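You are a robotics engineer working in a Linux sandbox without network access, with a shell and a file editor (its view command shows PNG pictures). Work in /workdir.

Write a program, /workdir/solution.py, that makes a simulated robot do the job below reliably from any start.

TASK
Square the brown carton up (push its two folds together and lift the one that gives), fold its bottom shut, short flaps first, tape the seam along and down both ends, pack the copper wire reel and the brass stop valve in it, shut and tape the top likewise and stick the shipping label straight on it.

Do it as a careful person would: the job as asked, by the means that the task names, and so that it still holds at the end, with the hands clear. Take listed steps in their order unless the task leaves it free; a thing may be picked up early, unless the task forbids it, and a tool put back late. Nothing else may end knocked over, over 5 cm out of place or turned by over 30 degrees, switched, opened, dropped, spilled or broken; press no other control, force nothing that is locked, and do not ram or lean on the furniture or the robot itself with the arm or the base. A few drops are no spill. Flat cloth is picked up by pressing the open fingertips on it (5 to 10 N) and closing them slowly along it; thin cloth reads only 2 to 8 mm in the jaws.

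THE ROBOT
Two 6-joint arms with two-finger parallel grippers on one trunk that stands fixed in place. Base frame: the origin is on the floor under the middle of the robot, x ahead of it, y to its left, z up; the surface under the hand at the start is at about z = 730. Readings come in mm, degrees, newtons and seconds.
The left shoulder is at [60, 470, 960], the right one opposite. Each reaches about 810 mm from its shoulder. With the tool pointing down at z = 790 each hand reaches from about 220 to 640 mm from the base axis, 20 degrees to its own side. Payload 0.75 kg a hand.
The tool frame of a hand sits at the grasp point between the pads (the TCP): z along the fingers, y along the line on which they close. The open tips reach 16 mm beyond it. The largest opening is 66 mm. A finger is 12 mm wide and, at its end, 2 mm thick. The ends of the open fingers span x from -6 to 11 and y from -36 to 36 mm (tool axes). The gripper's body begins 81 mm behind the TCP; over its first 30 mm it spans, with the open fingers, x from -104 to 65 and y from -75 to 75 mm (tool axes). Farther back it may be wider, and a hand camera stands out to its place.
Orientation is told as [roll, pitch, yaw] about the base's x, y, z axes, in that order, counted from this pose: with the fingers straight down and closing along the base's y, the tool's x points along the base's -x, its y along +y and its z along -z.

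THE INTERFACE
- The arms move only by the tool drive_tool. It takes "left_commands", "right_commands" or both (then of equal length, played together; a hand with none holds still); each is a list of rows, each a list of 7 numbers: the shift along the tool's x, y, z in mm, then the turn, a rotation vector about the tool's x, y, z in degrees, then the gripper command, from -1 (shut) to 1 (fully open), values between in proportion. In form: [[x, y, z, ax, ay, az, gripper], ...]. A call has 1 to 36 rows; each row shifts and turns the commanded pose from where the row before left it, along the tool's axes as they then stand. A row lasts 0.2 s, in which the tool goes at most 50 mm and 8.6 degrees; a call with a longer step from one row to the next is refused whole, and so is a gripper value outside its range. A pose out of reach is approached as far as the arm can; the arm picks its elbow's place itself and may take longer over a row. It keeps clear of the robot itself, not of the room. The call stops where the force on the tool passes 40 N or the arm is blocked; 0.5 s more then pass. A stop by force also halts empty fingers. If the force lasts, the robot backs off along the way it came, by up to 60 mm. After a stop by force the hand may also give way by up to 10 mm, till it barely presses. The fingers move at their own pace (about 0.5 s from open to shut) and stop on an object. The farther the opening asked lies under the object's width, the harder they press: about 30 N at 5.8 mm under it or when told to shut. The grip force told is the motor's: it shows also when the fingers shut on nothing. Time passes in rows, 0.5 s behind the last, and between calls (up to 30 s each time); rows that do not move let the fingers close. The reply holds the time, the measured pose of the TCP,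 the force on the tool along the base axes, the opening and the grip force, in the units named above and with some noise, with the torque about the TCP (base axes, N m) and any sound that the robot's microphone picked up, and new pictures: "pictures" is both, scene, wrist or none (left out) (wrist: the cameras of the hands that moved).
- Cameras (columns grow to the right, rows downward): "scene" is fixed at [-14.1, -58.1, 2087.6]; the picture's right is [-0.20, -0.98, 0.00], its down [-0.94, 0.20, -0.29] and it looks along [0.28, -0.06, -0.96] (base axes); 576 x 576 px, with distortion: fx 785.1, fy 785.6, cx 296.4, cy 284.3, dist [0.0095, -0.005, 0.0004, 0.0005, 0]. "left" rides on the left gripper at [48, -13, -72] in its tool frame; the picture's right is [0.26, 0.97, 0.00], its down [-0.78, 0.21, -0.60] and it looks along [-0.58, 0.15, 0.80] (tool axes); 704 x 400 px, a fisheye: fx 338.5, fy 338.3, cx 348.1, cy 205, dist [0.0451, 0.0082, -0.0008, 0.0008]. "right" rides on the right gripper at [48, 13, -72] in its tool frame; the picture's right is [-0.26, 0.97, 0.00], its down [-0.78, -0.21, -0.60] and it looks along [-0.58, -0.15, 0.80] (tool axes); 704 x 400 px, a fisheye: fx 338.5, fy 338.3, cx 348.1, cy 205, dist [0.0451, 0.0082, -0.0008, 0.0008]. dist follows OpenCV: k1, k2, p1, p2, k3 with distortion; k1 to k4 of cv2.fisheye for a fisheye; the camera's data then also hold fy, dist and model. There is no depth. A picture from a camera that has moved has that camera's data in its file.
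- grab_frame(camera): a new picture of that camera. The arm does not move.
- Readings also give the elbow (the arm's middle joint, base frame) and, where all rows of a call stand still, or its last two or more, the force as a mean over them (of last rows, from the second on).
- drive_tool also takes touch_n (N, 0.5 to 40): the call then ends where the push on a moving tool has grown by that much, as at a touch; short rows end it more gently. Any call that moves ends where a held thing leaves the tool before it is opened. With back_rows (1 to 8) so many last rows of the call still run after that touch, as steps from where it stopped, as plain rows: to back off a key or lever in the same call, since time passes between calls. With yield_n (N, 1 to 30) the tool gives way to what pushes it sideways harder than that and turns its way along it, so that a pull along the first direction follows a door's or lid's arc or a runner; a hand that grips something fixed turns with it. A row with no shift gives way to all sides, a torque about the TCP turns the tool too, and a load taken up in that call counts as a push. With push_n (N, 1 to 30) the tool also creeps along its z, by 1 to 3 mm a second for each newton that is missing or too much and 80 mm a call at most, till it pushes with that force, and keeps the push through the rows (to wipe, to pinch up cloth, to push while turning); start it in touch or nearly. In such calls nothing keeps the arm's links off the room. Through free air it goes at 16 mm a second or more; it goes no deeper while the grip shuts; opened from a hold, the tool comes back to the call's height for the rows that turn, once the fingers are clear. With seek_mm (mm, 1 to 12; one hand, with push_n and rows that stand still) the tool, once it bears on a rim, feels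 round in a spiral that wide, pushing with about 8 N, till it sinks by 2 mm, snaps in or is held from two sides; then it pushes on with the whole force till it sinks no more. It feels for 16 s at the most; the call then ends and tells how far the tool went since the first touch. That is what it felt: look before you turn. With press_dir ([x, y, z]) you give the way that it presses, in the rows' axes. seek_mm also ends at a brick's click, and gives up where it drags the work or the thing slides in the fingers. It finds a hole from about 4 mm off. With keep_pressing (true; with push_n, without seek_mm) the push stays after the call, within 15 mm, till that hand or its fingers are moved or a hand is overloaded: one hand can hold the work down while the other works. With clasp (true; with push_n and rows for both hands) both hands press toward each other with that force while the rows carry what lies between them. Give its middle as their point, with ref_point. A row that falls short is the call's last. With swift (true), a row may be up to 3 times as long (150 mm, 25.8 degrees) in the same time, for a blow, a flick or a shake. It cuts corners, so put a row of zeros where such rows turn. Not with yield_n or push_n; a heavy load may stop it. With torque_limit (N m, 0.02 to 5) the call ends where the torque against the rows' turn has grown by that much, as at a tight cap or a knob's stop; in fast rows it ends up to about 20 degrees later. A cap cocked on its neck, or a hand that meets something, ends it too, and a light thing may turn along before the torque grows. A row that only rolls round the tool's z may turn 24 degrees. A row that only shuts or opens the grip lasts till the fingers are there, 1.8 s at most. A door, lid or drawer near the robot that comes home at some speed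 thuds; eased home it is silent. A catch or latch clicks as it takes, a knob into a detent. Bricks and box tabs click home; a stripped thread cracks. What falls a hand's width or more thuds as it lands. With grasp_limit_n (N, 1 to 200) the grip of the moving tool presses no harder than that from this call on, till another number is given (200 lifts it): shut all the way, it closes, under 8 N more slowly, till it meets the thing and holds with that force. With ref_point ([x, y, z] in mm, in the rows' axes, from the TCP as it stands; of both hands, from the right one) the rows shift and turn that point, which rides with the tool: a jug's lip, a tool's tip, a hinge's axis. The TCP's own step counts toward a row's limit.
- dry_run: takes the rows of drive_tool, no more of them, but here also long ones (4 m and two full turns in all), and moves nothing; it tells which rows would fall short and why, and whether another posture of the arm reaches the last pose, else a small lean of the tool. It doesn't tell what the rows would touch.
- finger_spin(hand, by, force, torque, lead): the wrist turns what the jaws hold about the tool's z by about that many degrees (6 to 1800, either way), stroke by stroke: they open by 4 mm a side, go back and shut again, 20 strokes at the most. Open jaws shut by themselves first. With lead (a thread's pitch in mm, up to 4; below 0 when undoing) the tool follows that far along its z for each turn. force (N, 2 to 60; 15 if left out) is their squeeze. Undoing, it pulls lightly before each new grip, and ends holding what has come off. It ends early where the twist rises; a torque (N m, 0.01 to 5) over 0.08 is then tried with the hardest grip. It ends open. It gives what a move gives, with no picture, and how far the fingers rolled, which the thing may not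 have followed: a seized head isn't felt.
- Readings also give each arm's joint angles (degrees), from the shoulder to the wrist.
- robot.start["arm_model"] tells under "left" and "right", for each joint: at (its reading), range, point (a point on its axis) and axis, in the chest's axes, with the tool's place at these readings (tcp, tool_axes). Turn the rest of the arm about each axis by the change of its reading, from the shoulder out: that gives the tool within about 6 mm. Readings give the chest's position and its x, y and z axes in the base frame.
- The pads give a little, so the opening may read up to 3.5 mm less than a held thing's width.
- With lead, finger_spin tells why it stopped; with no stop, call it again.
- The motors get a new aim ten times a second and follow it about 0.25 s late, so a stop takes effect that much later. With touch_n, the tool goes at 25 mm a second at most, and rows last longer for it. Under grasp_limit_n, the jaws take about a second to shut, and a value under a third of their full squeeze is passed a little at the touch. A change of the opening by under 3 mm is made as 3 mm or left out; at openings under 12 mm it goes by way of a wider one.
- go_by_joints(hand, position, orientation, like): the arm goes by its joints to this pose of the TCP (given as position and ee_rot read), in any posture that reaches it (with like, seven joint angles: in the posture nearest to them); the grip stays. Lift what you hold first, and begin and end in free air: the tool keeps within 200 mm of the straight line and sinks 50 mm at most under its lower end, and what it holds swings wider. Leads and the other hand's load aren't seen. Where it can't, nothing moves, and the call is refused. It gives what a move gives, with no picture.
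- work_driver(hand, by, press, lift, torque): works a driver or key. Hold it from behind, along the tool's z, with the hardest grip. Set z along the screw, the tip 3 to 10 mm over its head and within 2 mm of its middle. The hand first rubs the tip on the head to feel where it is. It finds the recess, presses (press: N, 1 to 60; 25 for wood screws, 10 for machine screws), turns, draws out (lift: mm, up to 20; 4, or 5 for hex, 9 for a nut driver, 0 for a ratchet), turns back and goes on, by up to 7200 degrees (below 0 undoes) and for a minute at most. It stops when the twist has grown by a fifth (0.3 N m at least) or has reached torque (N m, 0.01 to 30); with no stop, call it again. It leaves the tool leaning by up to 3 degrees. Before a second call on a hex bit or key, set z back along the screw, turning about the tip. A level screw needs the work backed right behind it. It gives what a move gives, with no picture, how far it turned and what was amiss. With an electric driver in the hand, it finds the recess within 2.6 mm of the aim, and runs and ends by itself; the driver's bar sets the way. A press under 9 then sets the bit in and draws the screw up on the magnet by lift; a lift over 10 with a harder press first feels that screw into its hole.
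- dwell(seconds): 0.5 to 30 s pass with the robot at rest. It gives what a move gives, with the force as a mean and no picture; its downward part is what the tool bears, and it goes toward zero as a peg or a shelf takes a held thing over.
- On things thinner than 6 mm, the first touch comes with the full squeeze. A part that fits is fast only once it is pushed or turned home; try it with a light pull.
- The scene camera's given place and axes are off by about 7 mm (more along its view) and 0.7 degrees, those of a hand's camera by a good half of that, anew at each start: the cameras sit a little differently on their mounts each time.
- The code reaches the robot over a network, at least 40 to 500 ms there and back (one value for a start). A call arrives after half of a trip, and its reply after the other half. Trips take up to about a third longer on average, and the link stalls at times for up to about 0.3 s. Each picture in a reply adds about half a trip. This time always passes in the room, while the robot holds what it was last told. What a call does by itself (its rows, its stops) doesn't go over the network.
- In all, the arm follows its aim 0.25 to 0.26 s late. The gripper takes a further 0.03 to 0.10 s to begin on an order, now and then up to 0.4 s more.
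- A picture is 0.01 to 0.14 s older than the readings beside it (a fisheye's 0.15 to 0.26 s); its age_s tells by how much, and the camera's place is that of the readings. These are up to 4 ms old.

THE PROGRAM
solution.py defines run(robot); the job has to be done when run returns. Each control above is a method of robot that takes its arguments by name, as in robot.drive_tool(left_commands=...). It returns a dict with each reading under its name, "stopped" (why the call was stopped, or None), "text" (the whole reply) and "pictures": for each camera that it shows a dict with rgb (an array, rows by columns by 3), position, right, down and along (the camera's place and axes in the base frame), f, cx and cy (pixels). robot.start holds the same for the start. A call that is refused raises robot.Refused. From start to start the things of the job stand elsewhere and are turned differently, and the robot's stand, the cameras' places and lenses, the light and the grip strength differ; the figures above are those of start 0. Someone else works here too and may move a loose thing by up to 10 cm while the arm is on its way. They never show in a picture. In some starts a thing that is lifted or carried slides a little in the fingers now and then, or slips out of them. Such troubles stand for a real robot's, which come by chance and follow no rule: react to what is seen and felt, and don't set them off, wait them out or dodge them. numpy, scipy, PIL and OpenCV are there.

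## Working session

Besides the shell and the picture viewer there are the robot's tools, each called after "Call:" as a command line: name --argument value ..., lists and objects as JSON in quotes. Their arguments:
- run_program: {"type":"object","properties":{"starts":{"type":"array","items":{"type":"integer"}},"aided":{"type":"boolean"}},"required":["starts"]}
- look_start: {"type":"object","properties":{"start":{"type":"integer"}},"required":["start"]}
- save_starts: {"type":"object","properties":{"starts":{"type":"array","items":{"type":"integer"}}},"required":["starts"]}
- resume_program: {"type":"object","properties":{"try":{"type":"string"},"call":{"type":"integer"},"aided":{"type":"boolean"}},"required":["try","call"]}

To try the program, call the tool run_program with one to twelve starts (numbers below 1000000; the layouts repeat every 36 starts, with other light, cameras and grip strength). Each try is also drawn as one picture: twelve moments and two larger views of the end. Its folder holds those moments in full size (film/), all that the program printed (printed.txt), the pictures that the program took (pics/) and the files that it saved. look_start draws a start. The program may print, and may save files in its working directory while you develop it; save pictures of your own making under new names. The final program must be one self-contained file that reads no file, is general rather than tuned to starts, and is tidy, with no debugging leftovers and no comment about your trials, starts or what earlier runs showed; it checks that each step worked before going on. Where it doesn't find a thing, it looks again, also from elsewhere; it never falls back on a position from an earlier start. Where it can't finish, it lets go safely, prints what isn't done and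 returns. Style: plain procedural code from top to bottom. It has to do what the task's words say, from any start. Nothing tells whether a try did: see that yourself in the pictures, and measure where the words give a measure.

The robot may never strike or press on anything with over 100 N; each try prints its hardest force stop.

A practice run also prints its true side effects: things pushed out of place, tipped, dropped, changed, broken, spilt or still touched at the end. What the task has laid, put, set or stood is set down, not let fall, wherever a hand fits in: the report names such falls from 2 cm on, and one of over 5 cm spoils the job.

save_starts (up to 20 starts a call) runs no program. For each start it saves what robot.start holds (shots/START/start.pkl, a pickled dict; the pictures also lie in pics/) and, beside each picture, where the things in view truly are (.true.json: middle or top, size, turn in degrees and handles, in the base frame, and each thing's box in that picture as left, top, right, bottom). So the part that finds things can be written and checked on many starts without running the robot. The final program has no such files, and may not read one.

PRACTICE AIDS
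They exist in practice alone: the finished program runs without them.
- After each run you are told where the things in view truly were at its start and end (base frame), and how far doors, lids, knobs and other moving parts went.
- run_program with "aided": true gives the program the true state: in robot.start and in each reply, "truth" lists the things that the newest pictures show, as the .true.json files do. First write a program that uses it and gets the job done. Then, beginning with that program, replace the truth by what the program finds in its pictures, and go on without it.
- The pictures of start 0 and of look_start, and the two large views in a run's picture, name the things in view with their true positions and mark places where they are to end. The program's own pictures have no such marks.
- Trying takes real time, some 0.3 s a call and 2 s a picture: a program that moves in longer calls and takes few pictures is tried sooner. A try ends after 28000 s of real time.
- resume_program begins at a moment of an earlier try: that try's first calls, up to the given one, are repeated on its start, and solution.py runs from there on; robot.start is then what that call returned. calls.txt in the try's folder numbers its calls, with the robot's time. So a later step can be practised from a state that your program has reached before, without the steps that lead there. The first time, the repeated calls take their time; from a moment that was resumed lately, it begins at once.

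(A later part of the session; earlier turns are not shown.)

```bash
cd /workdir; cat src/d_plan.py
```

```text
# ---------------------------------------------------------------- the things
# The standing carton has its own axes: x along its seam, from the middle of its foot. Its sides, each with a flap,
# are numbered: 0 the far end, 1 the near end, 2 the left side, 3 the right side.

THINGS = {}  # the place of each thing
BODIES = {"flat carton": [((75, 0, 7), (374, 254, 14))], "reel": [((0, 0, 19), (50, 50, 38))],
          "valve": [((0, 0, 14), (72, 28, 28)), ((0, 0, 35), (30, 30, 12))],
          "gun": [((-89, -17, 29), (130, 22, 34)), ((36, 8, 29), (100, 100, 58)), ((118, -38, 28), (72, 52, 56))],
          "label": [((0, 26, 37), (120, 118, 75)), ((0, 0, 73), (76, 114, 6))]}
UPSIDE_DOWN, UPRIGHT = 126.5, 52.5  # how high the middle of the walls stands
LABEL_Y = 31  # the label goes this far left of the seam
FIRM_X = 285  # from here on there is surely table
NEAREST_Y = 62  # a thing that lies farther right is in the way of the standing carton


def own(place, points):
    """Points that are given in a thing's own axes, in the base frame."""
    return place[:3] + np.array(points, float) @ rot(Z, place[3]).T


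def body_points(name):
    return [shell(*np.column_stack([np.subtract(middle, np.divide(size, 2)), np.add(middle, np.divide(size, 2))]).ravel())
            for middle, size in BODIES[name]]


def note(name, place):
    THINGS[name] = place
    ROOM[name] = [solid(own(place, middle), size, rot(Z, place[3])) for middle, size in BODIES[name]]


def side_of(place, waist, side, shear=0):
    """The middle of a flap's hinge, and the way from there into the carton."""
    s = 1 - 2 * (side % 2)
    middle, inward = (112 * s * X, -s * heading(shear)) if side < 2 else (77 * s * heading(90 + shear), -s * Y)
    return own(place, middle + (waist + (46.5 if side < 2 else 50.5)) * Z), rot(Z, place[3]) @ inward


# ---------------------------------------------------------------- the ways of the hands

FOLD_EDGE = np.array([-3, 0, 16.0])  # the edge of the fingertips that bears on a fold
OFF_MIDDLE = 16  # the folds are held this much toward the bottom flaps
OPENING = [  # shear, squeeze, slope of the diagonal, height, lean of each hand, share of the way to where it is to stand
    (2, 15, 0, 0, 65, 65, 0), (10, 15, 4, 12, 65, 65, 0), (20, 14, 9, 28, 65, 65, 0), (40, 11, 16, 50, 60, 65, 0),
    (60, 8, 24, 68, 60, 65, 0), (75, 6, 15, 100, 42, 52, 0), (85, 6, 0, 150, 28, 40, 0.3), (105, 6, 0, 185, 22, 42, 0.7),
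    (135, 6, 0, 215, 20, 44, 1), (135, 12, 0, 230, 20, 44, 1), (135, 12, 0, 245, 15, 15, 1)]
GUN_GRIP = np.array([-36, 17, 34.0]), DOWN  # the gun's pose in the tool's axes
ROLLER = np.array([141, -50.5, 28])
LEANS = {LEFT: (0, -10, -20, 10, 20, -30), RIGHT: (0, -10, -20)}  # for the reel and the valve
TAIL = {UPSIDE_DOWN: 54, UPRIGHT: 44}  # how far down the end walls the tape goes; the top's must not meet the bottom's


def whole(stages):
    return sum(stages.values(), [])


def unzip(pairs):
    return [pair[0] for pair in pairs], [pair[1] for pair in pairs]


def at_folds(middle, along, up, shear, squeeze, leans, wide=0, dip=0):
    """Both hands on the two folds that are pushed together."""
    span = np.sqrt(220**2 + 150**2 + 2 * 220 * 150 * cos(shear)) + shear / 30 + wide
    turns = [frame(s * cos(lean) * along - sin(lean) * up, -s * sin(lean) * along - cos(lean) * up)
             for s, lean in zip((1, -1), leans)]
    turns[0] = rot(np.cross(Z, turns[0][:, 2]), dip) @ turns[0]
    return [(middle - s * along * span / 2 - axes @ FOLD_EDGE - off * along, axes, s * squeeze * along)
            for s, axes, off in zip((1, -1), turns, (20 * sin(dip), 0))]


def beside_folds(flat, height, wide):
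    return at_folds(own(flat, [75, -OFF_MIDDLE, 4.6 + height]), heading(flat[3]), Z, 2, 0, (65, 65), wide)


def opening_way(flat, stand):
    """From the first push on the folds to the carton hanging over the place where it is to stand, open and overbent."""
    start, way = own(flat, [75, -OFF_MIDDLE, 4]), []
    for shear, squeeze, slope, height, *leans, share in OPENING:
        along = heading(flat[3] + share * (-90 - flat[3]))
        way.append(at_folds(start + share * (stand[:3] - start) * [1, 1, 0] + height * Z, cos(slope) * along + sin(slope) * Z,
                            cos(slope) * Z - sin(slope) * along, shear, squeeze, leans))
    return way


def standing_way(place):
    """Turns the open carton bottom up, sets it down and lets it spring back."""
    over, along = place[:3] + 253 * Z, heading(place[3] - 141)
    up, seat = np.cross(Z, along), place[:3] + (UPSIDE_DOWN + OFF_MIDDLE) * Z
    return ([at_folds(over, -Y, rot(Y, roll) @ Z, 135, 12, (15 - roll / 9,) * 2) for roll in (45, 90)],
            [at_folds(seat + height * Z, along, up, 135, 10, (-8, 8), 0, dip) for height, dip in ((50, 0), (15, 9), (1, 9))],
            [at_folds(seat + height * Z, along, up, shear, 0, (-8, 8), 0, dip)
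             for shear, height, dip in ((135, 1, 9), (105, 1, 9), (88, 10, 15), (85, 90, 20))])


def drag_way(flat, goal, points):
    """Upright fingers that press on points of the flat carton and slide it to the goal."""
    places = np.linspace(flat, goal, 5)
    rows = [(flat, 90, 0), (flat, 20, 0), (flat, 9, 3), *[(place, 9, 10) for place in places], (goal, 9, 0), (goal, 90, 0)]
    turns = {hand: rot(np.cross(Z, SHOULDER[hand][0] - flat[:3]), 7) @ DOWN for hand in points}
    return {hand: [(own(place, [*point, height]) - turns[hand] @ TIP, turns[hand], -press * Z) for place, height, press in rows]
            for hand, point in points.items()}


def inner_finger(hinge, inward, tip, slope, turn, push):
    """The hand across a wall, pointing out of the carton, with the tip of its inner finger at a point."""
    axes = frame(-cos(slope) * inward - sin(slope) * Z, turn * np.cross(Z, inward))
    tip = hinge + tip[0] * inward + tip[1] * Z - 33 * (sin(slope) * inward - cos(slope) * Z)
    return tip - axes @ TIP, axes, -push * Z


def short_flap_way(hinge, inward, turn):
    """Folds an end flap in with the back of the inner finger; then the jaws straddle the wall and overbend it."""
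    way = []
    for angle, reach, slope, off, push in ((0, 58, 50, 32, 0), (0, 58, 55, 8, 0), (0, 58, 55, 0, 3), (15, 58, 55, 0, 5),
                                           (30, 58, 55, 0, 6), (50, 58, 65, 0, 6), (70, 52, 75, 0, 7), (90, 48, 80, 0, 8)):
        along, out = np.array([sin(angle), cos(angle)]), np.array([-cos(angle), sin(angle)])
        flank = np.array([cos(slope - 20), sin(slope - 20)])
        tip = reach * along if angle + slope > 110 else 76 * along - (76 - reach) * flank + off * flank[::-1] * [-1, 1]
        way.append(inner_finger(hinge, inward, tip + 2 * out + 2 * np.array([-sin(slope), cos(slope)]), slope, turn, push))
    return way + [inner_finger(hinge, inward, tip, slope, turn, push)
                  for tip, slope, push in (((45.5, -28), 80, 8), ((52, 30), 75, 0), ((60, 100), 70, 0))]


def long_flaps_way(place, waist, shear, angles):
    """Both hands fold the side flaps in, from the angles at which they stand; in the last row they let go."""
    way = []
    for share, off, push in ((0, 35, 0), (0, 6, 0), (0.15, 0, 2), (0.35, 0, 4), (0.55, 0, 5), (0.75, 0, 7), (1, 0, 8), (1, 0, 11),
                             (1, 70, 0)):
        way.append([])
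        for side, first, x in zip((2, 3), angles, (-60, -46)):
            hinge, inward = side_of(place, waist, side, shear)
            angle = first + share * (90 - first)
            out = sin(angle) * Z - cos(angle) * inward
            tip = hinge + x * heading(place[3]) + 58 * (cos(angle) * Z + sin(angle) * inward) + (2 + off) * out
            way[-1].append((*stick(tip, azimuth(inward), 30 + min(angle, 0) / 2), -push * out))
    return way


def spread_way(place):
    """Both hands bend the side flaps of the top outward."""
    way = []
    for angle, off, push in ((0, 40, 0), (0, 6, 0), (10, 0, 2), (25, 0, 3), (40, 0, 4), (55, 0, 4), (40, 0, 0), (25, 0, 0),
                             (20, 40, 0)):
        way.append([])
        for side in (2, 3):
            hinge, inward = side_of(place, UPRIGHT, side)
            rim = hinge + 76 * (cos(angle) * Z - sin(angle) * inward) + 2 * (sin(angle) * Z + cos(angle) * inward)
            flank, up = cos(35) * inward - sin(35) * Z, cos(35) * Z + sin(35) * inward
            tip = rim + 18 * flank + off * up + 6 * (sin(55) * inward + cos(55) * Z)
            way[-1].append((*stick(tip, azimuth(inward), 55), -push * up))
    return way


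def gun_lifting_way(gun, grip):
    """From the gun lying flat to the gun on edge in the air; its nose bears on the table till it is nearly on edge."""
    way = []
    for roll, pitch, lift in ((0, 0, 0), (15, 8, 0), (35, 17, 0), (55, 24, 0), (70, 30, 35), (90, 35, 130)):
        axes = rot(Z, gun[3]) @ rot(Y, pitch) @ rot(X, roll)
        foot = ROLLER * [1, 1, 0]
        origin = own(gun, foot) + (lift + 11 * np.sqrt(1 - min(axes[2, 2]**2, 1))) * Z - axes @ foot
        way.append((origin - axes @ grip[1].T @ grip[0], axes @ grip[1].T))
    return way


def strip_way(place, waist, grip):
    """The stages of laying a strip from the far end to the near one. On the near wall the gun sags in the jaws."""
    top, onward = own(place, (waist + 52.5) * Z), -heading(place[3])
    first, last = -TAIL[waist], 7 - TAIL[waist]
    stages = dict(  # the roller along the seam and over the top, the gun's lean, the push along the seam and down
        coming=[(-165, 30, 15, 0, 0), (-150, first, 15, 0, 0), (-135, first, 10, 0, 0)],
        starting=[(-126.5, first, 10, push, 0) for push in (5, 6, 7, 8, 9)],
        rising=[(-126.5, first + 4, 10, 6, 0), (-126.5, -10, 12, 6, 0), (-127, 2, 14, 1, 0), (-124, 11, 17, 0, 0),
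                (-116, 16, 20, 0, 0), (-106, 16, 25, 0, 0)],
        first=[(-102, 12.5, 27, 0, 5), (-60, 12.5, 35, 0, 6), (-30, 12.5, 40, 0, 6)],
        second=[(40, 12.5, 45, 0, 7), (100, 12.5, 45, 0, 7)],
        falling=[(112, 12.5, 50, 0, 4), (122, 12.5, 57, 0, 0), (132, 5, 58, 0, 0), (134, -12, 58, 0, 0), (126.5, -12, 58, -2, 0),
                 (126.5, -12, 58, -5.5, 0), (126.5, last, 57, -5.5, 0)],
        cutting=[(126.5, last, lean, -5.5, 0) for lean in (48, 43, 38, 32)],
        leaving=[(126.5, last, 42, 0, 0), (155, last, 42, 0, 0), (160, 50, 35, 0, 0)])

    def waypoint(along, height, lean, push, press):
        axes = frame(np.cross(Z, onward), -cos(lean) * Z - sin(lean) * onward) @ grip[1].T
        return top + along * onward + height * Z - axes @ (grip[0] + grip[1] @ ROLLER), axes, push * onward - press * Z

    return {name: [waypoint(*row) for row in stage] for name, stage in stages.items()}


def holding_way(place, waist):
    """The stages of the left hand, which holds the flaps shut ahead of the roller and the carton still behind it."""
    stages = dict(ahead=[(-60, 12, 11, 5), (-60, -11, 11, 5), (-60, -11, 5, 9)],
                  yielding=[(-60, -11, 13, 0), (-60, 60, 30, 0), (-20, 90, 30, 0)],
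                  behind=[(30, 60, 30, 0), (30, 0, 20, 0), (30, 0, 5, 3), (30, 0, 5, 13)], leaving=[(30, 0, 15, 0), (30, 130, 85, 0)])
    return {name: [(*stick(own(place, [x, y, waist + 52.5 + z]), place[3] - 90, 30), -press * Z) for x, y, z, press in stage]
            for name, stage in stages.items()}


def clasp(pivot, yaw, turned, squeeze=0, off=0):
    """Both hands on the side walls: the left one is a pivot, the open right one turns the top toward the robot."""
    across, pair = heading(yaw + 90), []
    for s, angle, slope in ((1, 180, 15), (-1, 90 + turned, turned / 6)):
        down = rot(across, -angle) @ Z
        axes = frame(sin(slope) * down - s * cos(slope) * across, down)
        bearing = [2.5 - 5.5 * min(slope / 5, 1), 0, 16]
        pair.append((pivot + s * (79 + off) * across - axes @ bearing, axes, -s * squeeze * across))
    return pair


def carrying_way(start, end, turn):
    """Takes the carton at one pivot, turns it by 0 or 90 degrees and sets it down; start and end are the pivot's places."""
    def at(pivot, height, *state):
        return clasp(pivot[:3] + height * Z, pivot[3], *state)

    first = 90 - turn
    carrying = ([at(end, TABLE + 205 - end[2], turned, 9) for turned in range(0, 91, 15)] if turn else
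                [at(pivot, 20, 90, 9) for pivot in np.linspace(start, end, 4)])
    return ([at(start, 25, first, 0, 40), at(start, 0, first, 0, 8)],
            [at(start, height, first, 9) for height in (0, 0, 20)], carrying + [at(end, 15, 90, 9)],
            [at(end, -2, 90, 9), at(end, -2, 90), at(end, 0, 90, 0, 10), at(end, 20, 90, 0, 40)])


def shifted(place, point):
    return np.r_[own(place, point), place[3]]


def shifting_way(place, work, waist):
    return carrying_way(shifted(place, (waist + 40) * Z), shifted(work, (waist + 40) * Z), 0)


def tipping_way(place, work):
    """From bottom up to lying on the near end, a little short of the work place."""
    return carrying_way(shifted(place, (UPSIDE_DOWN + 18) * Z), shifted(work, [-30, 0, 114]), 90)


def righting_way(place, work):
    """From lying on the near end to upright at the work place."""
    return carrying_way(shifted(place, [41, 0, 164]), shifted(work, [-50, 0, UPRIGHT + 41]), 90)


def grasp_way(foot, turn, lean, heights=(85, 20, 0)):
    """The hand comes down on the top rim of the reel or the valve, which stands at foot."""
    axes = rot(Z, turn) @ rot(Y, lean) @ DOWN
    return [(foot[:3] + (30.5 + height) * Z - axes @ TIP, axes) for height in heights]


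def peeling_way(label):
    """The left hand comes to the overhanging end of the label, and draws the label off the feeder."""
    return [stick(own(label, [0, y - 57, z + 75]), label[3] + 90, 22, 90)
            for y, z in ((-25, 60), (-15, 8), (-5, 2), (15, -4), (0, 0), (-25, 5), (-60, 12), (-100, 25), (-100, 120))]


def label_way(place):
    """The left hand lowers the label, far end first, and in the last three rows draws back from under it."""
    return [stick(own(place, [x, LABEL_Y, UPRIGHT + 52.5 + z]), place[3], 22, 90)
            for x, z in ((-22, 110), (-22, 66), (-22, 56), (-29, 42), (-36, 26), (-40, 12), (-41, 6), (-41, 13), (-64, 15), (-68, 70))]


def dabbing_way(place):
    """The right hand presses the label on spot by spot; on the third spot it waits for the left one to let go."""
    spots = [(x, 0) for x in (46, 19, -8, -21, -34, -48, 5, 32, 57)] + [(x, y) for y in (28, -28) for x in range(-48, 58, 21)]
    rows = [(46, 0, 70, 0)] + [(x, y, z, press) for x, y in spots for z, press in ((12, 0), (0, 5), (0, 5), (12, 0))]
    return [(*stick(own(place, [x, LABEL_Y + y, UPRIGHT + 55.5 + z]), place[3] + 90, 55), -press * Z) for x, y, z, press in rows]


# ---------------------------------------------------------------- choosing places

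AMPLE = 25


def follow(hand, way):
    """Joint angles along a way, in the posture that stays farthest from the limits, and how far that is in mm."""
    first, runs = inverse(hand, way[0]), []
    for q in () if first is None else (first, flipped(first)):
        run = [q]
        for pose in way[1:]:
            run.append(inverse(hand, pose, run[-1]))
            if run[-1] is None:
                return None, -1
        steady = 100 - np.abs(np.diff(run, axis=0, prepend=[q])).max()
        runs.append((run, 4 * min(np.min(run - LOWEST), np.min(HIGHEST - run), np.abs(run)[:, 4].min(), steady, 15)))
    return max(runs, key=lambda pair: pair[1], default=(None, -1))


def margins(hand, way, width, solids, carried=()):
    """How much room an arm has along a way: to the limits of its joints, of its reach, and to the solids."""
    yield 604 - max(norm(pose[0] - 200 * pose[1][:, 2] - SHOULDER[hand][0]) for pose in way)
    run, slack = follow(hand, way)
    yield slack
    for q in run or ():
        yield gap(*outline(hand, q, width, list(carried)), solids)


def pair_margins(pairs, widths, solids):
    for hand, way, width in zip(HANDS, unzip(pairs), widths):
        yield from margins(hand, way, width, solids)


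def roomiest(options, room_for, ample):
    """The first option that leaves ample room, or else the one that leaves the most; and how much that is."""
    most, chosen = 0, None
    for option in options:
        least = ample
        for margin in room_for(option):
            least = min(least, margin)
            if least <= most:
                break
        if least > most:
            most, chosen = least, option
        if most >= ample:
            break
    return chosen, most


def choose(options, room_for, purpose, ample=AMPLE):
    chosen, _ = roomiest(options, room_for, ample)
    if chosen is None:
        raise Trouble(f"there is no room {purpose}")
    return chosen


def entry(hand, way):
    """The joint angles from which a hand can follow a way."""
    run, slack = follow(hand, way)
    if slack <= 0:
        raise Trouble(f"a place is out of the {hand} hand's reach")
    return run[0]


def approach(left=None, right=None):
    """Brings the hands to where their ways begin."""
    travel(*[way and entry(hand, way) for hand, way in zip(HANDS, (left, right))])


def by_nearness(places, near, weights=(1, 1, 0, 4)):
    return places[np.argsort(norm((places - near) * weights), kind="stable")]


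def carried_gun(grip):
    return [part @ grip[1].T + grip[0] for part in body_points("gun")]


def end_flap_margins(place, waist, solids):
    for side in (0, 1):
        yield max(min(margins(RIGHT, short_flap_way(*side_of(place, waist, side), turn), 66, solids)) for turn in (1, -1))


def work_margins(place, waist):
    """The room for all that is done to the carton at a place, with that side up."""
    solids = obstacles("table", "beam", "flat carton", "carton")
    yield from (place[0] - FIRM_X - 90, gap(own(place, shell(-114, 114, -79, 79, 0, 100)), 0, solids) + 5)
    yield from margins(LEFT, whole(holding_way(place, waist)), 0, solids)
    yield from margins(RIGHT, whole(strip_way(place, waist, GUN_GRIP)), 20, solids, carried_gun(GUN_GRIP))
    yield from pair_margins(long_flaps_way(place, waist, 0, (0, 0)), (0, 0), solids)
    if waist == UPSIDE_DOWN:
        yield from pair_margins(sum(tipping_way(place, place), []), (0, 50), solids)
    else:
        yield from margins(LEFT, label_way(place), 10, solids)
        yield from (margin + 6 for margin in margins(LEFT, label_way(place), 10, ROOM["beam"]))


def work_place(waist):
    places = grid(np.arange(FIRM_X + 115, 470, 15), np.arange(-200, -30, 15), [TABLE], [-5, 0, 5, 10])
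    return choose(by_nearness(places, [415, -110, TABLE, 0]), lambda place: work_margins(place, waist), "for the carton")


def standing_place(work):
    """Where the carton is first stood up and has its end flaps folded."""
    solids = obstacles("table", "flat carton", "carton")

    def room_for(place):
        yield gap(own(place, shell(-150, 150, -85, 85, 0, 100)), 0, solids) + 5
        yield from pair_margins(sum(standing_way(place), []), (40, 40), solids)
        place = place + [0, 0, 0, 6]
        yield from end_flap_margins(place, UPSIDE_DOWN, solids)
        yield from pair_margins(sum(shifting_way(place, work, UPSIDE_DOWN), []), (0, 50), solids)

    places = grid(np.arange(FIRM_X + 95, 450, 15), np.arange(-230, -30, 15), [TABLE], [15, 20, 25, 30])
    return choose(by_nearness(places, [400, -120, TABLE, 25]), room_for, "to stand the carton up", 18)


def packing_place(start):
    """Where the carton is to stand once it is turned over."""
    solids = obstacles("table", "beam", "carton")

    def room_for(place):
        yield gap(own(place, shell(-145, 114, -79, 79, 0, 100)), 0, solids) + 5
        yield from pair_margins(spread_way(place), (0, 0), solids)
        for way in righting_way(shifted(place, -6 * X), place), tipping_way(start, place):
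            yield from (margin + 8 for margin in pair_margins(sum(way, []), (0, 50), solids))
        yield from end_flap_margins(place, UPRIGHT, solids)
        yield from work_margins(place, UPRIGHT)

    places = grid(np.arange(FIRM_X + 115, 450, 15), np.arange(-160, -60, 10), [TABLE], [0, 5])
    return choose(by_nearness(places, [FIRM_X + 115, -124, TABLE, 0]), room_for, "to pack the carton", 16)


def best_grasp(hand, foot, leans, solids):
    """The turn and the lean with which a hand best comes down on a thing at foot, and the room that it has."""
    bearing = azimuth(foot[:3] - SHOULDER[hand][0])
    options = [(bearing + s * turn, lean) for lean in leans for turn in range(0, 170, 24) for s in (1, -1)[:1 + (turn > 0)]]
    return roomiest(options, lambda option: margins(hand, grasp_way(foot, *option), 66, solids), 15)


def relay_place(name, lean):
    """Where the left hand, with this lean, can set a thing down for the right one to take it; None if nowhere."""
    solids = obstacles("table", name)

    def room_for(foot):
        yield gap(foot[:3] + 20 * Z, 38, solids)
        yield best_grasp(RIGHT, foot, LEANS[RIGHT], solids)[1]
        yield best_grasp(LEFT, foot, [lean], solids)[1]

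    feet = grid(np.arange(FIRM_X + 30, 430, 15), np.arange(NEAREST_Y + 5, 145, 12), [TABLE], [0])
    return roomiest(by_nearness(feet, feet[0] + [0, 14, 0, 0]), room_for, 13)[0]


def squaring_margins(flat, stand, solids):
    yield from own(flat, [[-120, -OFF_MIDDLE, 0], [270, -OFF_MIDDLE, 0]])[:, 0] - FIRM_X
    yield from pair_margins([beside_folds(flat, 60, 20), beside_folds(flat, 0, 20)] + opening_way(flat, stand), (40, 40), solids)


def squaring_place(flat, stand):
    """The nearest place to square the flat carton up, to which it can be slid without meeting anything."""
    solids, points = obstacles("table", "flat carton"), shell(-112, 262, -127, 127, 7, 7)
    now = min(gap(own(flat, points), 0, solids), 10)

    def room_for(goal):
        yield AMPLE * (own(goal, points)[:, 1].max() <= max(own(flat, points)[:, 1].max(), THINGS["label"][1]))
        for place in np.linspace(goal, flat, 5)[:-1]:
            yield 15 + gap(own(place, points), 0, solids) - now
        yield from squaring_margins(goal, stand, solids)

    places = grid(np.arange(310, 470, 10), np.arange(-220, 30, 10), [TABLE], np.arange(-115, -60, 5))
    return choose(by_nearness(places, flat, (1, 1, 0, 3)), room_for, "to square the carton", 15)
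```

```bash
cd /workdir; cat src/e_look.py src/dev.py mk.py last.sh sm.py
```

```text
# ---------------------------------------------------------------- looking

SURVEY = [[29, -12, 131, 108, 23, 11], [24, 30, 73, 25, 72, -91], [49, 9, 107, -51, 64, -85], [25, -17, 131, -52, 46, -83],
          [-11, -8, 107, 32, 74, -26], [-43, 1, 130, 68, 97, -23], [-1, 18, 76, 39, 93, 32], [22, 34, 54, 3, 83, 34],
          [36, 36, 52, 27, 88, 44]]
ASIDE = [0, -10, 95, 0, 85, 0]
LEAST_SCORE = {"flat carton": 0.38, "reel": 0.45, "valve": 0.42, "gun": 0.55, "label": 0.55}
CARTON = {}  # the standing carton: its place, waist, shear, the angles of its upper flaps, and whether it lies on its end


def look_around(swing=0):
    """Pictures of the whole table from all sides; swing turns the first joint, for other views than before."""
    views = []
    for k, q in enumerate(np.add(SURVEY, swing * np.eye(6)[0])):
        if min(gap(*outline(hand, q), obstacles()) for hand in HANDS) > 20:
            travel(q, q)
            views += photograph(*HANDS, *["scene"] * (k in (4, 5)))
    return views


def viewpoint(hand, target, eyes):
    """Joint angles at which a hand's camera looks at the target between the open jaws, from the first eye that it can."""
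    lens, sight = np.array([48, -13 * SIDE[hand], -72]), frame([-0.44, 0.11 * SIDE[hand], 0.91], X)
    turns = [(target + eye, frame(-eye, -Z) @ rot(Z, roll) @ sight.T) for eye in eyes for roll in (0, 30, -30, 60, -60, 180)]
    pose = choose([(eye - axes @ lens, axes) for eye, axes in turns],
                  lambda pose: margins(hand, [pose], 66, obstacles()), "to look from")
    return entry(hand, [pose])


def look_at(target, swing=0, hands=HANDS, height=230):
    """Pictures of a place by the hands, each from the side of its shoulder, and by the scene camera."""
    goals = {}
    for hand in hands:
        home = heading(azimuth(SHOULDER[hand][0] - target) - SIDE[hand] * swing)
        goals[hand] = viewpoint(hand, target, [reach * home + height * Z for reach in (170, 220, 280, 340, 420, 500)])
        set_jaws(hand, 66, 0)
    travel(**goals)
    return photograph(*hands, "scene")


def spot(name, views):
    """Searches the views for a thing, first where it was, and notes where it is."""
    searches = [(THINGS[name], (16, 16), 10), (THINGS[name], (110, 110), REGIONS[name][2])] if name in THINGS else []
    for near, span, swing in searches + [REGIONS[name]]:
        place, score = search(views, SHAPES[name], np.array(near, float), span, swing, 9 if name in ("reel", "valve") else 11)
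        if score > LEAST_SCORE[name]:
            note(name, place)
            return True
    return False


def find(name, views):
    """Where a thing is, by these views or else by more."""
    if not spot(name, views) and not any(spot(name, look_around(swing)) for swing in (-8, 8)):
        raise Trouble(f"the {name} is nowhere to be seen")
    return THINGS[name]


def plates(waist, shear, flaps, lying=False):
    """The wall, the upper flap and the lower flap of each side, in the carton's own axes."""
    sides = []
    for side, angle in enumerate(flaps):
        hinge, inward = side_of(np.zeros(4), waist, side, shear)
        length, height = (146, 93) if side < 2 else (216, 101)
        sides.append([solid(hinge - height / 2 * Z, (4, length + 8, height), frame(Z, inward))])
        for start, up, bend in ((hinge, Z, angle), (hinge - height * Z, -Z, 0 if waist == UPSIDE_DOWN else 90)):
            along = cos(bend) * up + sin(bend) * inward
            sides[-1].append(solid(start + 38 * along, (4, length, 76), frame(along, cos(bend) * inward - sin(bend) * up)))
    turn = rot(Y, -90 * lying)
    return [[(turn @ (middle - waist * Z) + (114 if lying else waist) * Z, turn @ axes, half) for middle, axes, half in side]
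            for side in sides]


def note_carton(**found):
    CARTON.update(found)
    place = CARTON["place"]
    blocks = sum(plates(CARTON["waist"], CARTON["shear"], CARTON["flaps"], CARTON["lying"]), [])
    ROOM["carton"] = [(own(place, middle), rot(Z, place[3]) @ axes, half) for middle, axes, half in blocks]


def carton_shape(state, only=None):
    """The edges of the carton's plates; of one upper flap only, if a side is named."""
    sides = plates(state["waist"], state["shear"], state["flaps"], state["lying"])
    segments = [middle + (np.array(segment)[:, ::-1] * half) @ axes.T
                for middle, axes, half in (sum(sides, []) if only is None else sides[only][1:2])
                for face in (1, -1) for segment in rectangle(-1, 1, -1, 1, face)[:4 if only is None else 3]]
    return [lines(1, segments, 12 if only is None else 6)], [(middle, axes, half + 0.3) for middle, axes, half in sum(sides, [])]


def measure_carton(views, sides=()):
    """Fits the carton's place, its shear and the angles of some upper flaps to the views; tells whether it is there."""
    def best(expected, changes, shape_for, blur):
        scores = [agreement(views, shape_for(expected + change), state["place"][None], blur)[0] for change in changes]
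        return expected + changes[np.argmax(scores - 0.002 * np.abs(changes))]

    state = dict(CARTON, flaps=CARTON["flaps"].copy())
    state["place"], score = max((search(views, carton_shape(state), state["place"], *extent)
                                 for extent in (((16, 16), 8), ((110, 110), 20, 11))), key=lambda pair: pair[1])
    for coarse, blur in ((True, 2), (False, 0.8)):
        if state["shear"]:
            state["shear"] = best(state["shear"], np.arange(-24, 25, 3) if coarse else np.arange(-4, 5),
                                  lambda shear: carton_shape(dict(state, shear=shear)), blur)
        for side in sides:
            changes = np.arange(-45, 106, 3) - state["flaps"][side] if coarse else np.arange(-4, 5)
            state["flaps"][side] = best(state["flaps"][side], changes, lambda angle: carton_shape(
                dict(state, flaps=np.where(np.arange(4) == side, angle, state["flaps"])), side), blur)
        state["place"], score = refine(views, carton_shape(state), state["place"], 2 * blur, blur)
    STATE["score"] = score
    if score > 0.22:
        note_carton(**state)
    return score > 0.22


def look_at_carton(*sides):
    for swing in (0, 25, -20):
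        views = look_at(own(CARTON["place"], (CARTON["waist"] + 50) * Z), swing)
        if measure_carton(views, sides):
            return views
    raise Trouble("the carton is not as it should be")


def look_at_ends():
    """Pictures of both end walls of the carton."""
    views, place = [], CARTON["place"]
    for s in (1, -1):
        eyes = [rot(Z, place[3]) @ [s * x, -y, z] for x, y, z in ((90, 120, 130), (70, 150, 160), (60, 200, 200), (50, 260, 220))]
        travel(right=viewpoint(RIGHT, own(place, [114 * s, 0, CARTON["waist"] + 20]), eyes))
        views += photograph(RIGHT)
    return views


def tape_shown(views):
    """For points along the seam and down both ends, whether a view shows tape there, against the card beside it."""
    top = CARTON["waist"] + 52.5
    seam = [((x, 0, top), Z) for x in range(-104, 105, 13)] + [((114 * s, 0, top - z), s * X) for s in (1, -1) for z in (10, 20, 32)]
    points, normals = (np.array(part, float) for part in zip(*seam))
    spots = own(CARTON["place"], points[:, None] + np.array([-12, 12, -42, 42])[:, None] * Y)
    contrast = np.zeros(len(points))
    for view in views:
        pixels = project(view, spots)
        facing = (unit(view["pose"][0] - spots[:, 0]) * (normals @ rot(Z, CARTON["place"][3]).T)).sum(1) > 0.25
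        warmth = sample(brightness(view), pixels) @ [1, 0, -1]
        seen = facing & sample(view["free"], pixels).all(1)
        contrast = np.maximum(contrast, seen * (warmth[:, :2].min(1) - warmth[:, 2:].mean(1)))
    STATE["contrast"] = contrast
    return contrast > 0.07


# ================================================================ DEV
import pickle, glob, os, time, traceback, base64, zlib
np.set_printoptions(precision=0, suppress=True, linewidth=200)
DEV = {'log': [], 'truth': {}, 'moves': 0, 'marks': [], 'cases': [], 'stop': None, 'resume': None}
def say(*a): print(*a, file=open('say.txt', 'a'))
_call = call
def _note(r, control):
    for t in r.get('truth') or []: DEV['truth'][t['name'].replace('brown carton ', '')] = dict(t, t=r.get('time_s', STATE.get('reply', r).get('time_s')))
    DEV['log'].append(dict({k: v for k, v in r.items() if k not in ('pictures', 'arm_model')}, control=control, arm={h: dict(ARM[h]) for h in HANDS}, errors=STATE.get('errors'),
                           carton=pickle.loads(pickle.dumps(CARTON)), pics={k: {a: b for a, b in v.items() if a != 'rgb'} for k, v in (r.get('pictures') or {}).items()}))
def call(control, **arguments):
    r = _call(control, **arguments)
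    DEV['moves'] += 1
    _note(r, control)
    if r.get('stopped') or (r.get('heard') or '').replace('rip', '').strip(', ') or 'out of reach' in r.get('text', ''): say(f"   #{DEV['moves']} t{r['time_s']}", (r.get('stopped') or '')[:120], r.get('heard') or '', *[l for l in r['text'].split('\n') if 'out of reach' in l])
    return r
def T(n): return DEV['truth'][n]
def dump():
    pickle.dump({k: DEV[k] for k in ('log', 'marks', 'cases', 'truth')}, open('log.pkl', 'wb'))
def checkpoint(tag):
    s = {k: v for k, v in STATE.items() if k not in ('robot', 'reply')}
    pickle.dump(dict(STATE=s, ARM=ARM, ROOM=ROOM, THINGS=THINGS, CARTON=CARTON, truth=DEV['truth'], moves=DEV['moves'], tag=tag), open(f'cp_{tag}.pkl', 'wb'))
    say(f"== {tag} call {DEV['moves']} t{STATE['reply']['time_s']}")
def restore(robot, blob):
    d = pickle.loads(zlib.decompress(base64.b64decode(blob)))
    STATE.update(d['STATE'], robot=robot, reply=robot.start)
    for k, v in (('ARM', ARM), ('ROOM', ROOM), ('THINGS', THINGS), ('CARTON', CARTON)): v.clear(); v.update(d[k])
    DEV.update(truth=d['truth'], moves=d['moves'])
    return d['tag']
NAMES = {'flat carton': 'brown carton', 'gun': 'red tape gun', 'reel': 'copper wire reel', 'valve': 'brass stop valve', 'label': 'shipping label'}
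def true_carton(tr=None, state=None):
    tr = tr or DEV['truth']; state = state or CARTON
    f, b = np.array(tr['brown carton']['centre']), np.array(tr['back wall']['centre']); O = (f + b) / 2
    end = 'bottom' if state['waist'] == UPSIDE_DOWN else 'top'
    if state['lying']: return dict(place=np.r_[O[:2], TABLE, wrap(azimuth(f - b) - 90, 180)], shear=0, flaps=np.full(4, 90.), z=O[2])
    yaw = wrap(tr['brown carton']['yaw'], 180); flaps = np.zeros(4)
    for n in ('left', 'right', 'front', 'back'):
        t = tr.get(f'{n} {end} flap')
        if t is None: continue
        d = (t['pivot'] - O) @ rot(Z, yaw); flaps[int(d[0] < 0) if n in ('left', 'right') else 2 + int(d[1] < 0)] = t['now']
    return dict(place=np.r_[O[:2], TABLE, yaw], shear=wrap(azimuth(f - b) - yaw - 90, 180), flaps=flaps, z=O[2])
def brief(c): return f"{c['place'][[0, 1]].round(1).tolist()} yaw {c['place'][3]:.1f} sh {c['shear']:.0f} fl {np.array(c['flaps'])}" + (f" z{c['z'] - TABLE:.0f}" if 'z' in c else '')
_measure = globals().get('measure_carton')
def measure_carton(views, sides=()):
    ok = _measure(views, sides); o = f"   seen {ok} {brief(CARTON)} sc {STATE.get('score', 0):.2f}"
    if DEV['truth']:
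        t = true_carton(); o += f" err {(CARTON['place'] - t['place'])[[0, 1, 3]].round(1).tolist()} true sh {t['shear']:.0f} {t['flaps']} z{t['z'] - TABLE:.0f}"
    say(o); return ok
_spot = spot
def spot(name, views):
    ok = _spot(name, views); t = DEV['truth'].get(NAMES[name])
    say(f"   spot {name} {ok and THINGS[name][[0, 1, 3]]}", f"err {np.r_[THINGS[name][:2] - t['centre'][:2], wrap(THINGS[name][3] - t['yaw'], 180)].round(1).tolist()}" if ok and t else '', f"sc {STATE.get('score', 0):.2f}")
    return ok
_search = search
def search(*a, **k):
    r = _search(*a, **k); STATE['score'] = r[1]; return r
_roomiest = roomiest
def roomiest(*a):
    r = _roomiest(*a); STATE['margin'] = r[1]; return r
def traced(name, after=lambda r, *a: ''):
    f = globals()[name]
    def g(*a, **k):
        r = f(*a, **k); say(f"   {name} #{DEV['moves']}", after(r, *a)); return r
    globals()[name] = g
traced('work_place', lambda r, *a: f"{r[[0, 1, 3]]} m{STATE['margin']:.0f}")
traced('squaring_place', lambda r, *a: f"{r[[0, 1, 3]]} m{STATE['margin']:.0f}")
traced('standing_place', lambda r, *a: f"{r[[0, 1, 3]]} m{STATE['margin']:.0f}")
traced('packing_place', lambda r, *a: f"{r[[0, 1, 3]]} m{STATE['margin']:.0f}")
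traced('relay_place', lambda r, *a: f"{r if r is None else r[[0, 1, 3]]} m{STATE['margin']:.0f}")
traced('tape_shown', lambda r, *a: (100 * STATE['contrast']))
traced('stick_label', lambda r, *a: f"{STATE['label'][0].round(1).tolist()} sc {STATE['label'][1]:.2f} true {T('shipping label')['centre']} {T('shipping label')['yaw']}" if DEV['truth'] else STATE['label'])
STEPS[-1] = (STEPS[-1][0], stick_label)
traced('span', lambda r: f"{r:.1f}")
traced('feel_table', lambda r, *a: STATE['errors'][[8, 26]].round(1).tolist())
for _n in ('slide', 'take_gun', 'lay_strip', 'put_gun_back', 'pick', 'set_down', 'carry'): traced(_n, lambda r, *a: f"w {opening(LEFT)} {opening(RIGHT)}")
def run(robot):
    _note(robot.start, 'start')
    first = restore(robot, DEV['resume']) if DEV['resume'] else (wake(robot), 0)[1]
    try:
        for k, (words, step) in enumerate(STEPS):
            if k < first: continue
            checkpoint(k)
            if k == DEV['stop']: break
            step()
        else: checkpoint(len(STEPS))
    except Exception as e: say('ERR', repr(e), [(f.name, f.lineno) for f in traceback.extract_tb(e.__traceback__)][1:]); checkpoint('err')
    finally: dump()
"""mk.py [RUN TAG] [key=value ...] [extra.py ...] -> solution.py (dev build)"""
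import sys,glob,base64,zlib,pickle
a=sys.argv[1:];s=''.join(open(f).read() for f in sorted(glob.glob('/workdir/src/[a-z]_*.py')))+open('/workdir/src/dev.py').read()
if a and a[0][:3].isdigit():
    run=glob.glob(f'/workdir/runs/{a[0]}*')[0];b=open(f'{run}/cp_{a[1]}.pkl','rb').read();a=a[2:]
    s+=f"DEV['resume'] = {base64.b64encode(zlib.compress(b))!r}\n";print('resume',run[9:],'call',pickle.loads(b)['moves'])
for x in a: s+=f"DEV[{x.split('=')[0]!r}] = {x.split('=')[1]}\n" if '=' in x else open(x).read()
compile(s,'solution.py','exec');open('/workdir/solution.py','w').write(s)
R=$(ls -d runs/* | tail -1); echo $R; cat $R/say.txt | cut -c1-${1:-230}
"""sm.py RUN [-v]: short report of all starts of a run"""
import sys,glob,re
for d in sorted(glob.glob(f'/workdir/runs/{sys.argv[1]}*')):
    L=open(d+'/say.txt').read().split('\n');print('#####',d[14:]);step=''
    for k,l in enumerate(L):
        if l.startswith('=='): step=l;continue
        e=re.search(r'err \[([^\]]*)\]',l);big=e and max(abs(float(x)) for x in e[1].split(',')[:2 if 'reel' in l else 3])>3.5
        odd='False' in l or l.startswith(('ERR','FAIL','!!')) or 'stopped' in l or 'reach' in l or 'thud' in l or 'stick_label' in l or 'blocked' in l
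        if big or odd or '-v' in sys.argv or any(x.startswith(('ERR','FAIL')) for x in L[k+1:k+3]):
            print((step+'\n' if step else '')+l[:210]);step=''
    print('   end:',[l for l in L if l.startswith('==')][-1])
```

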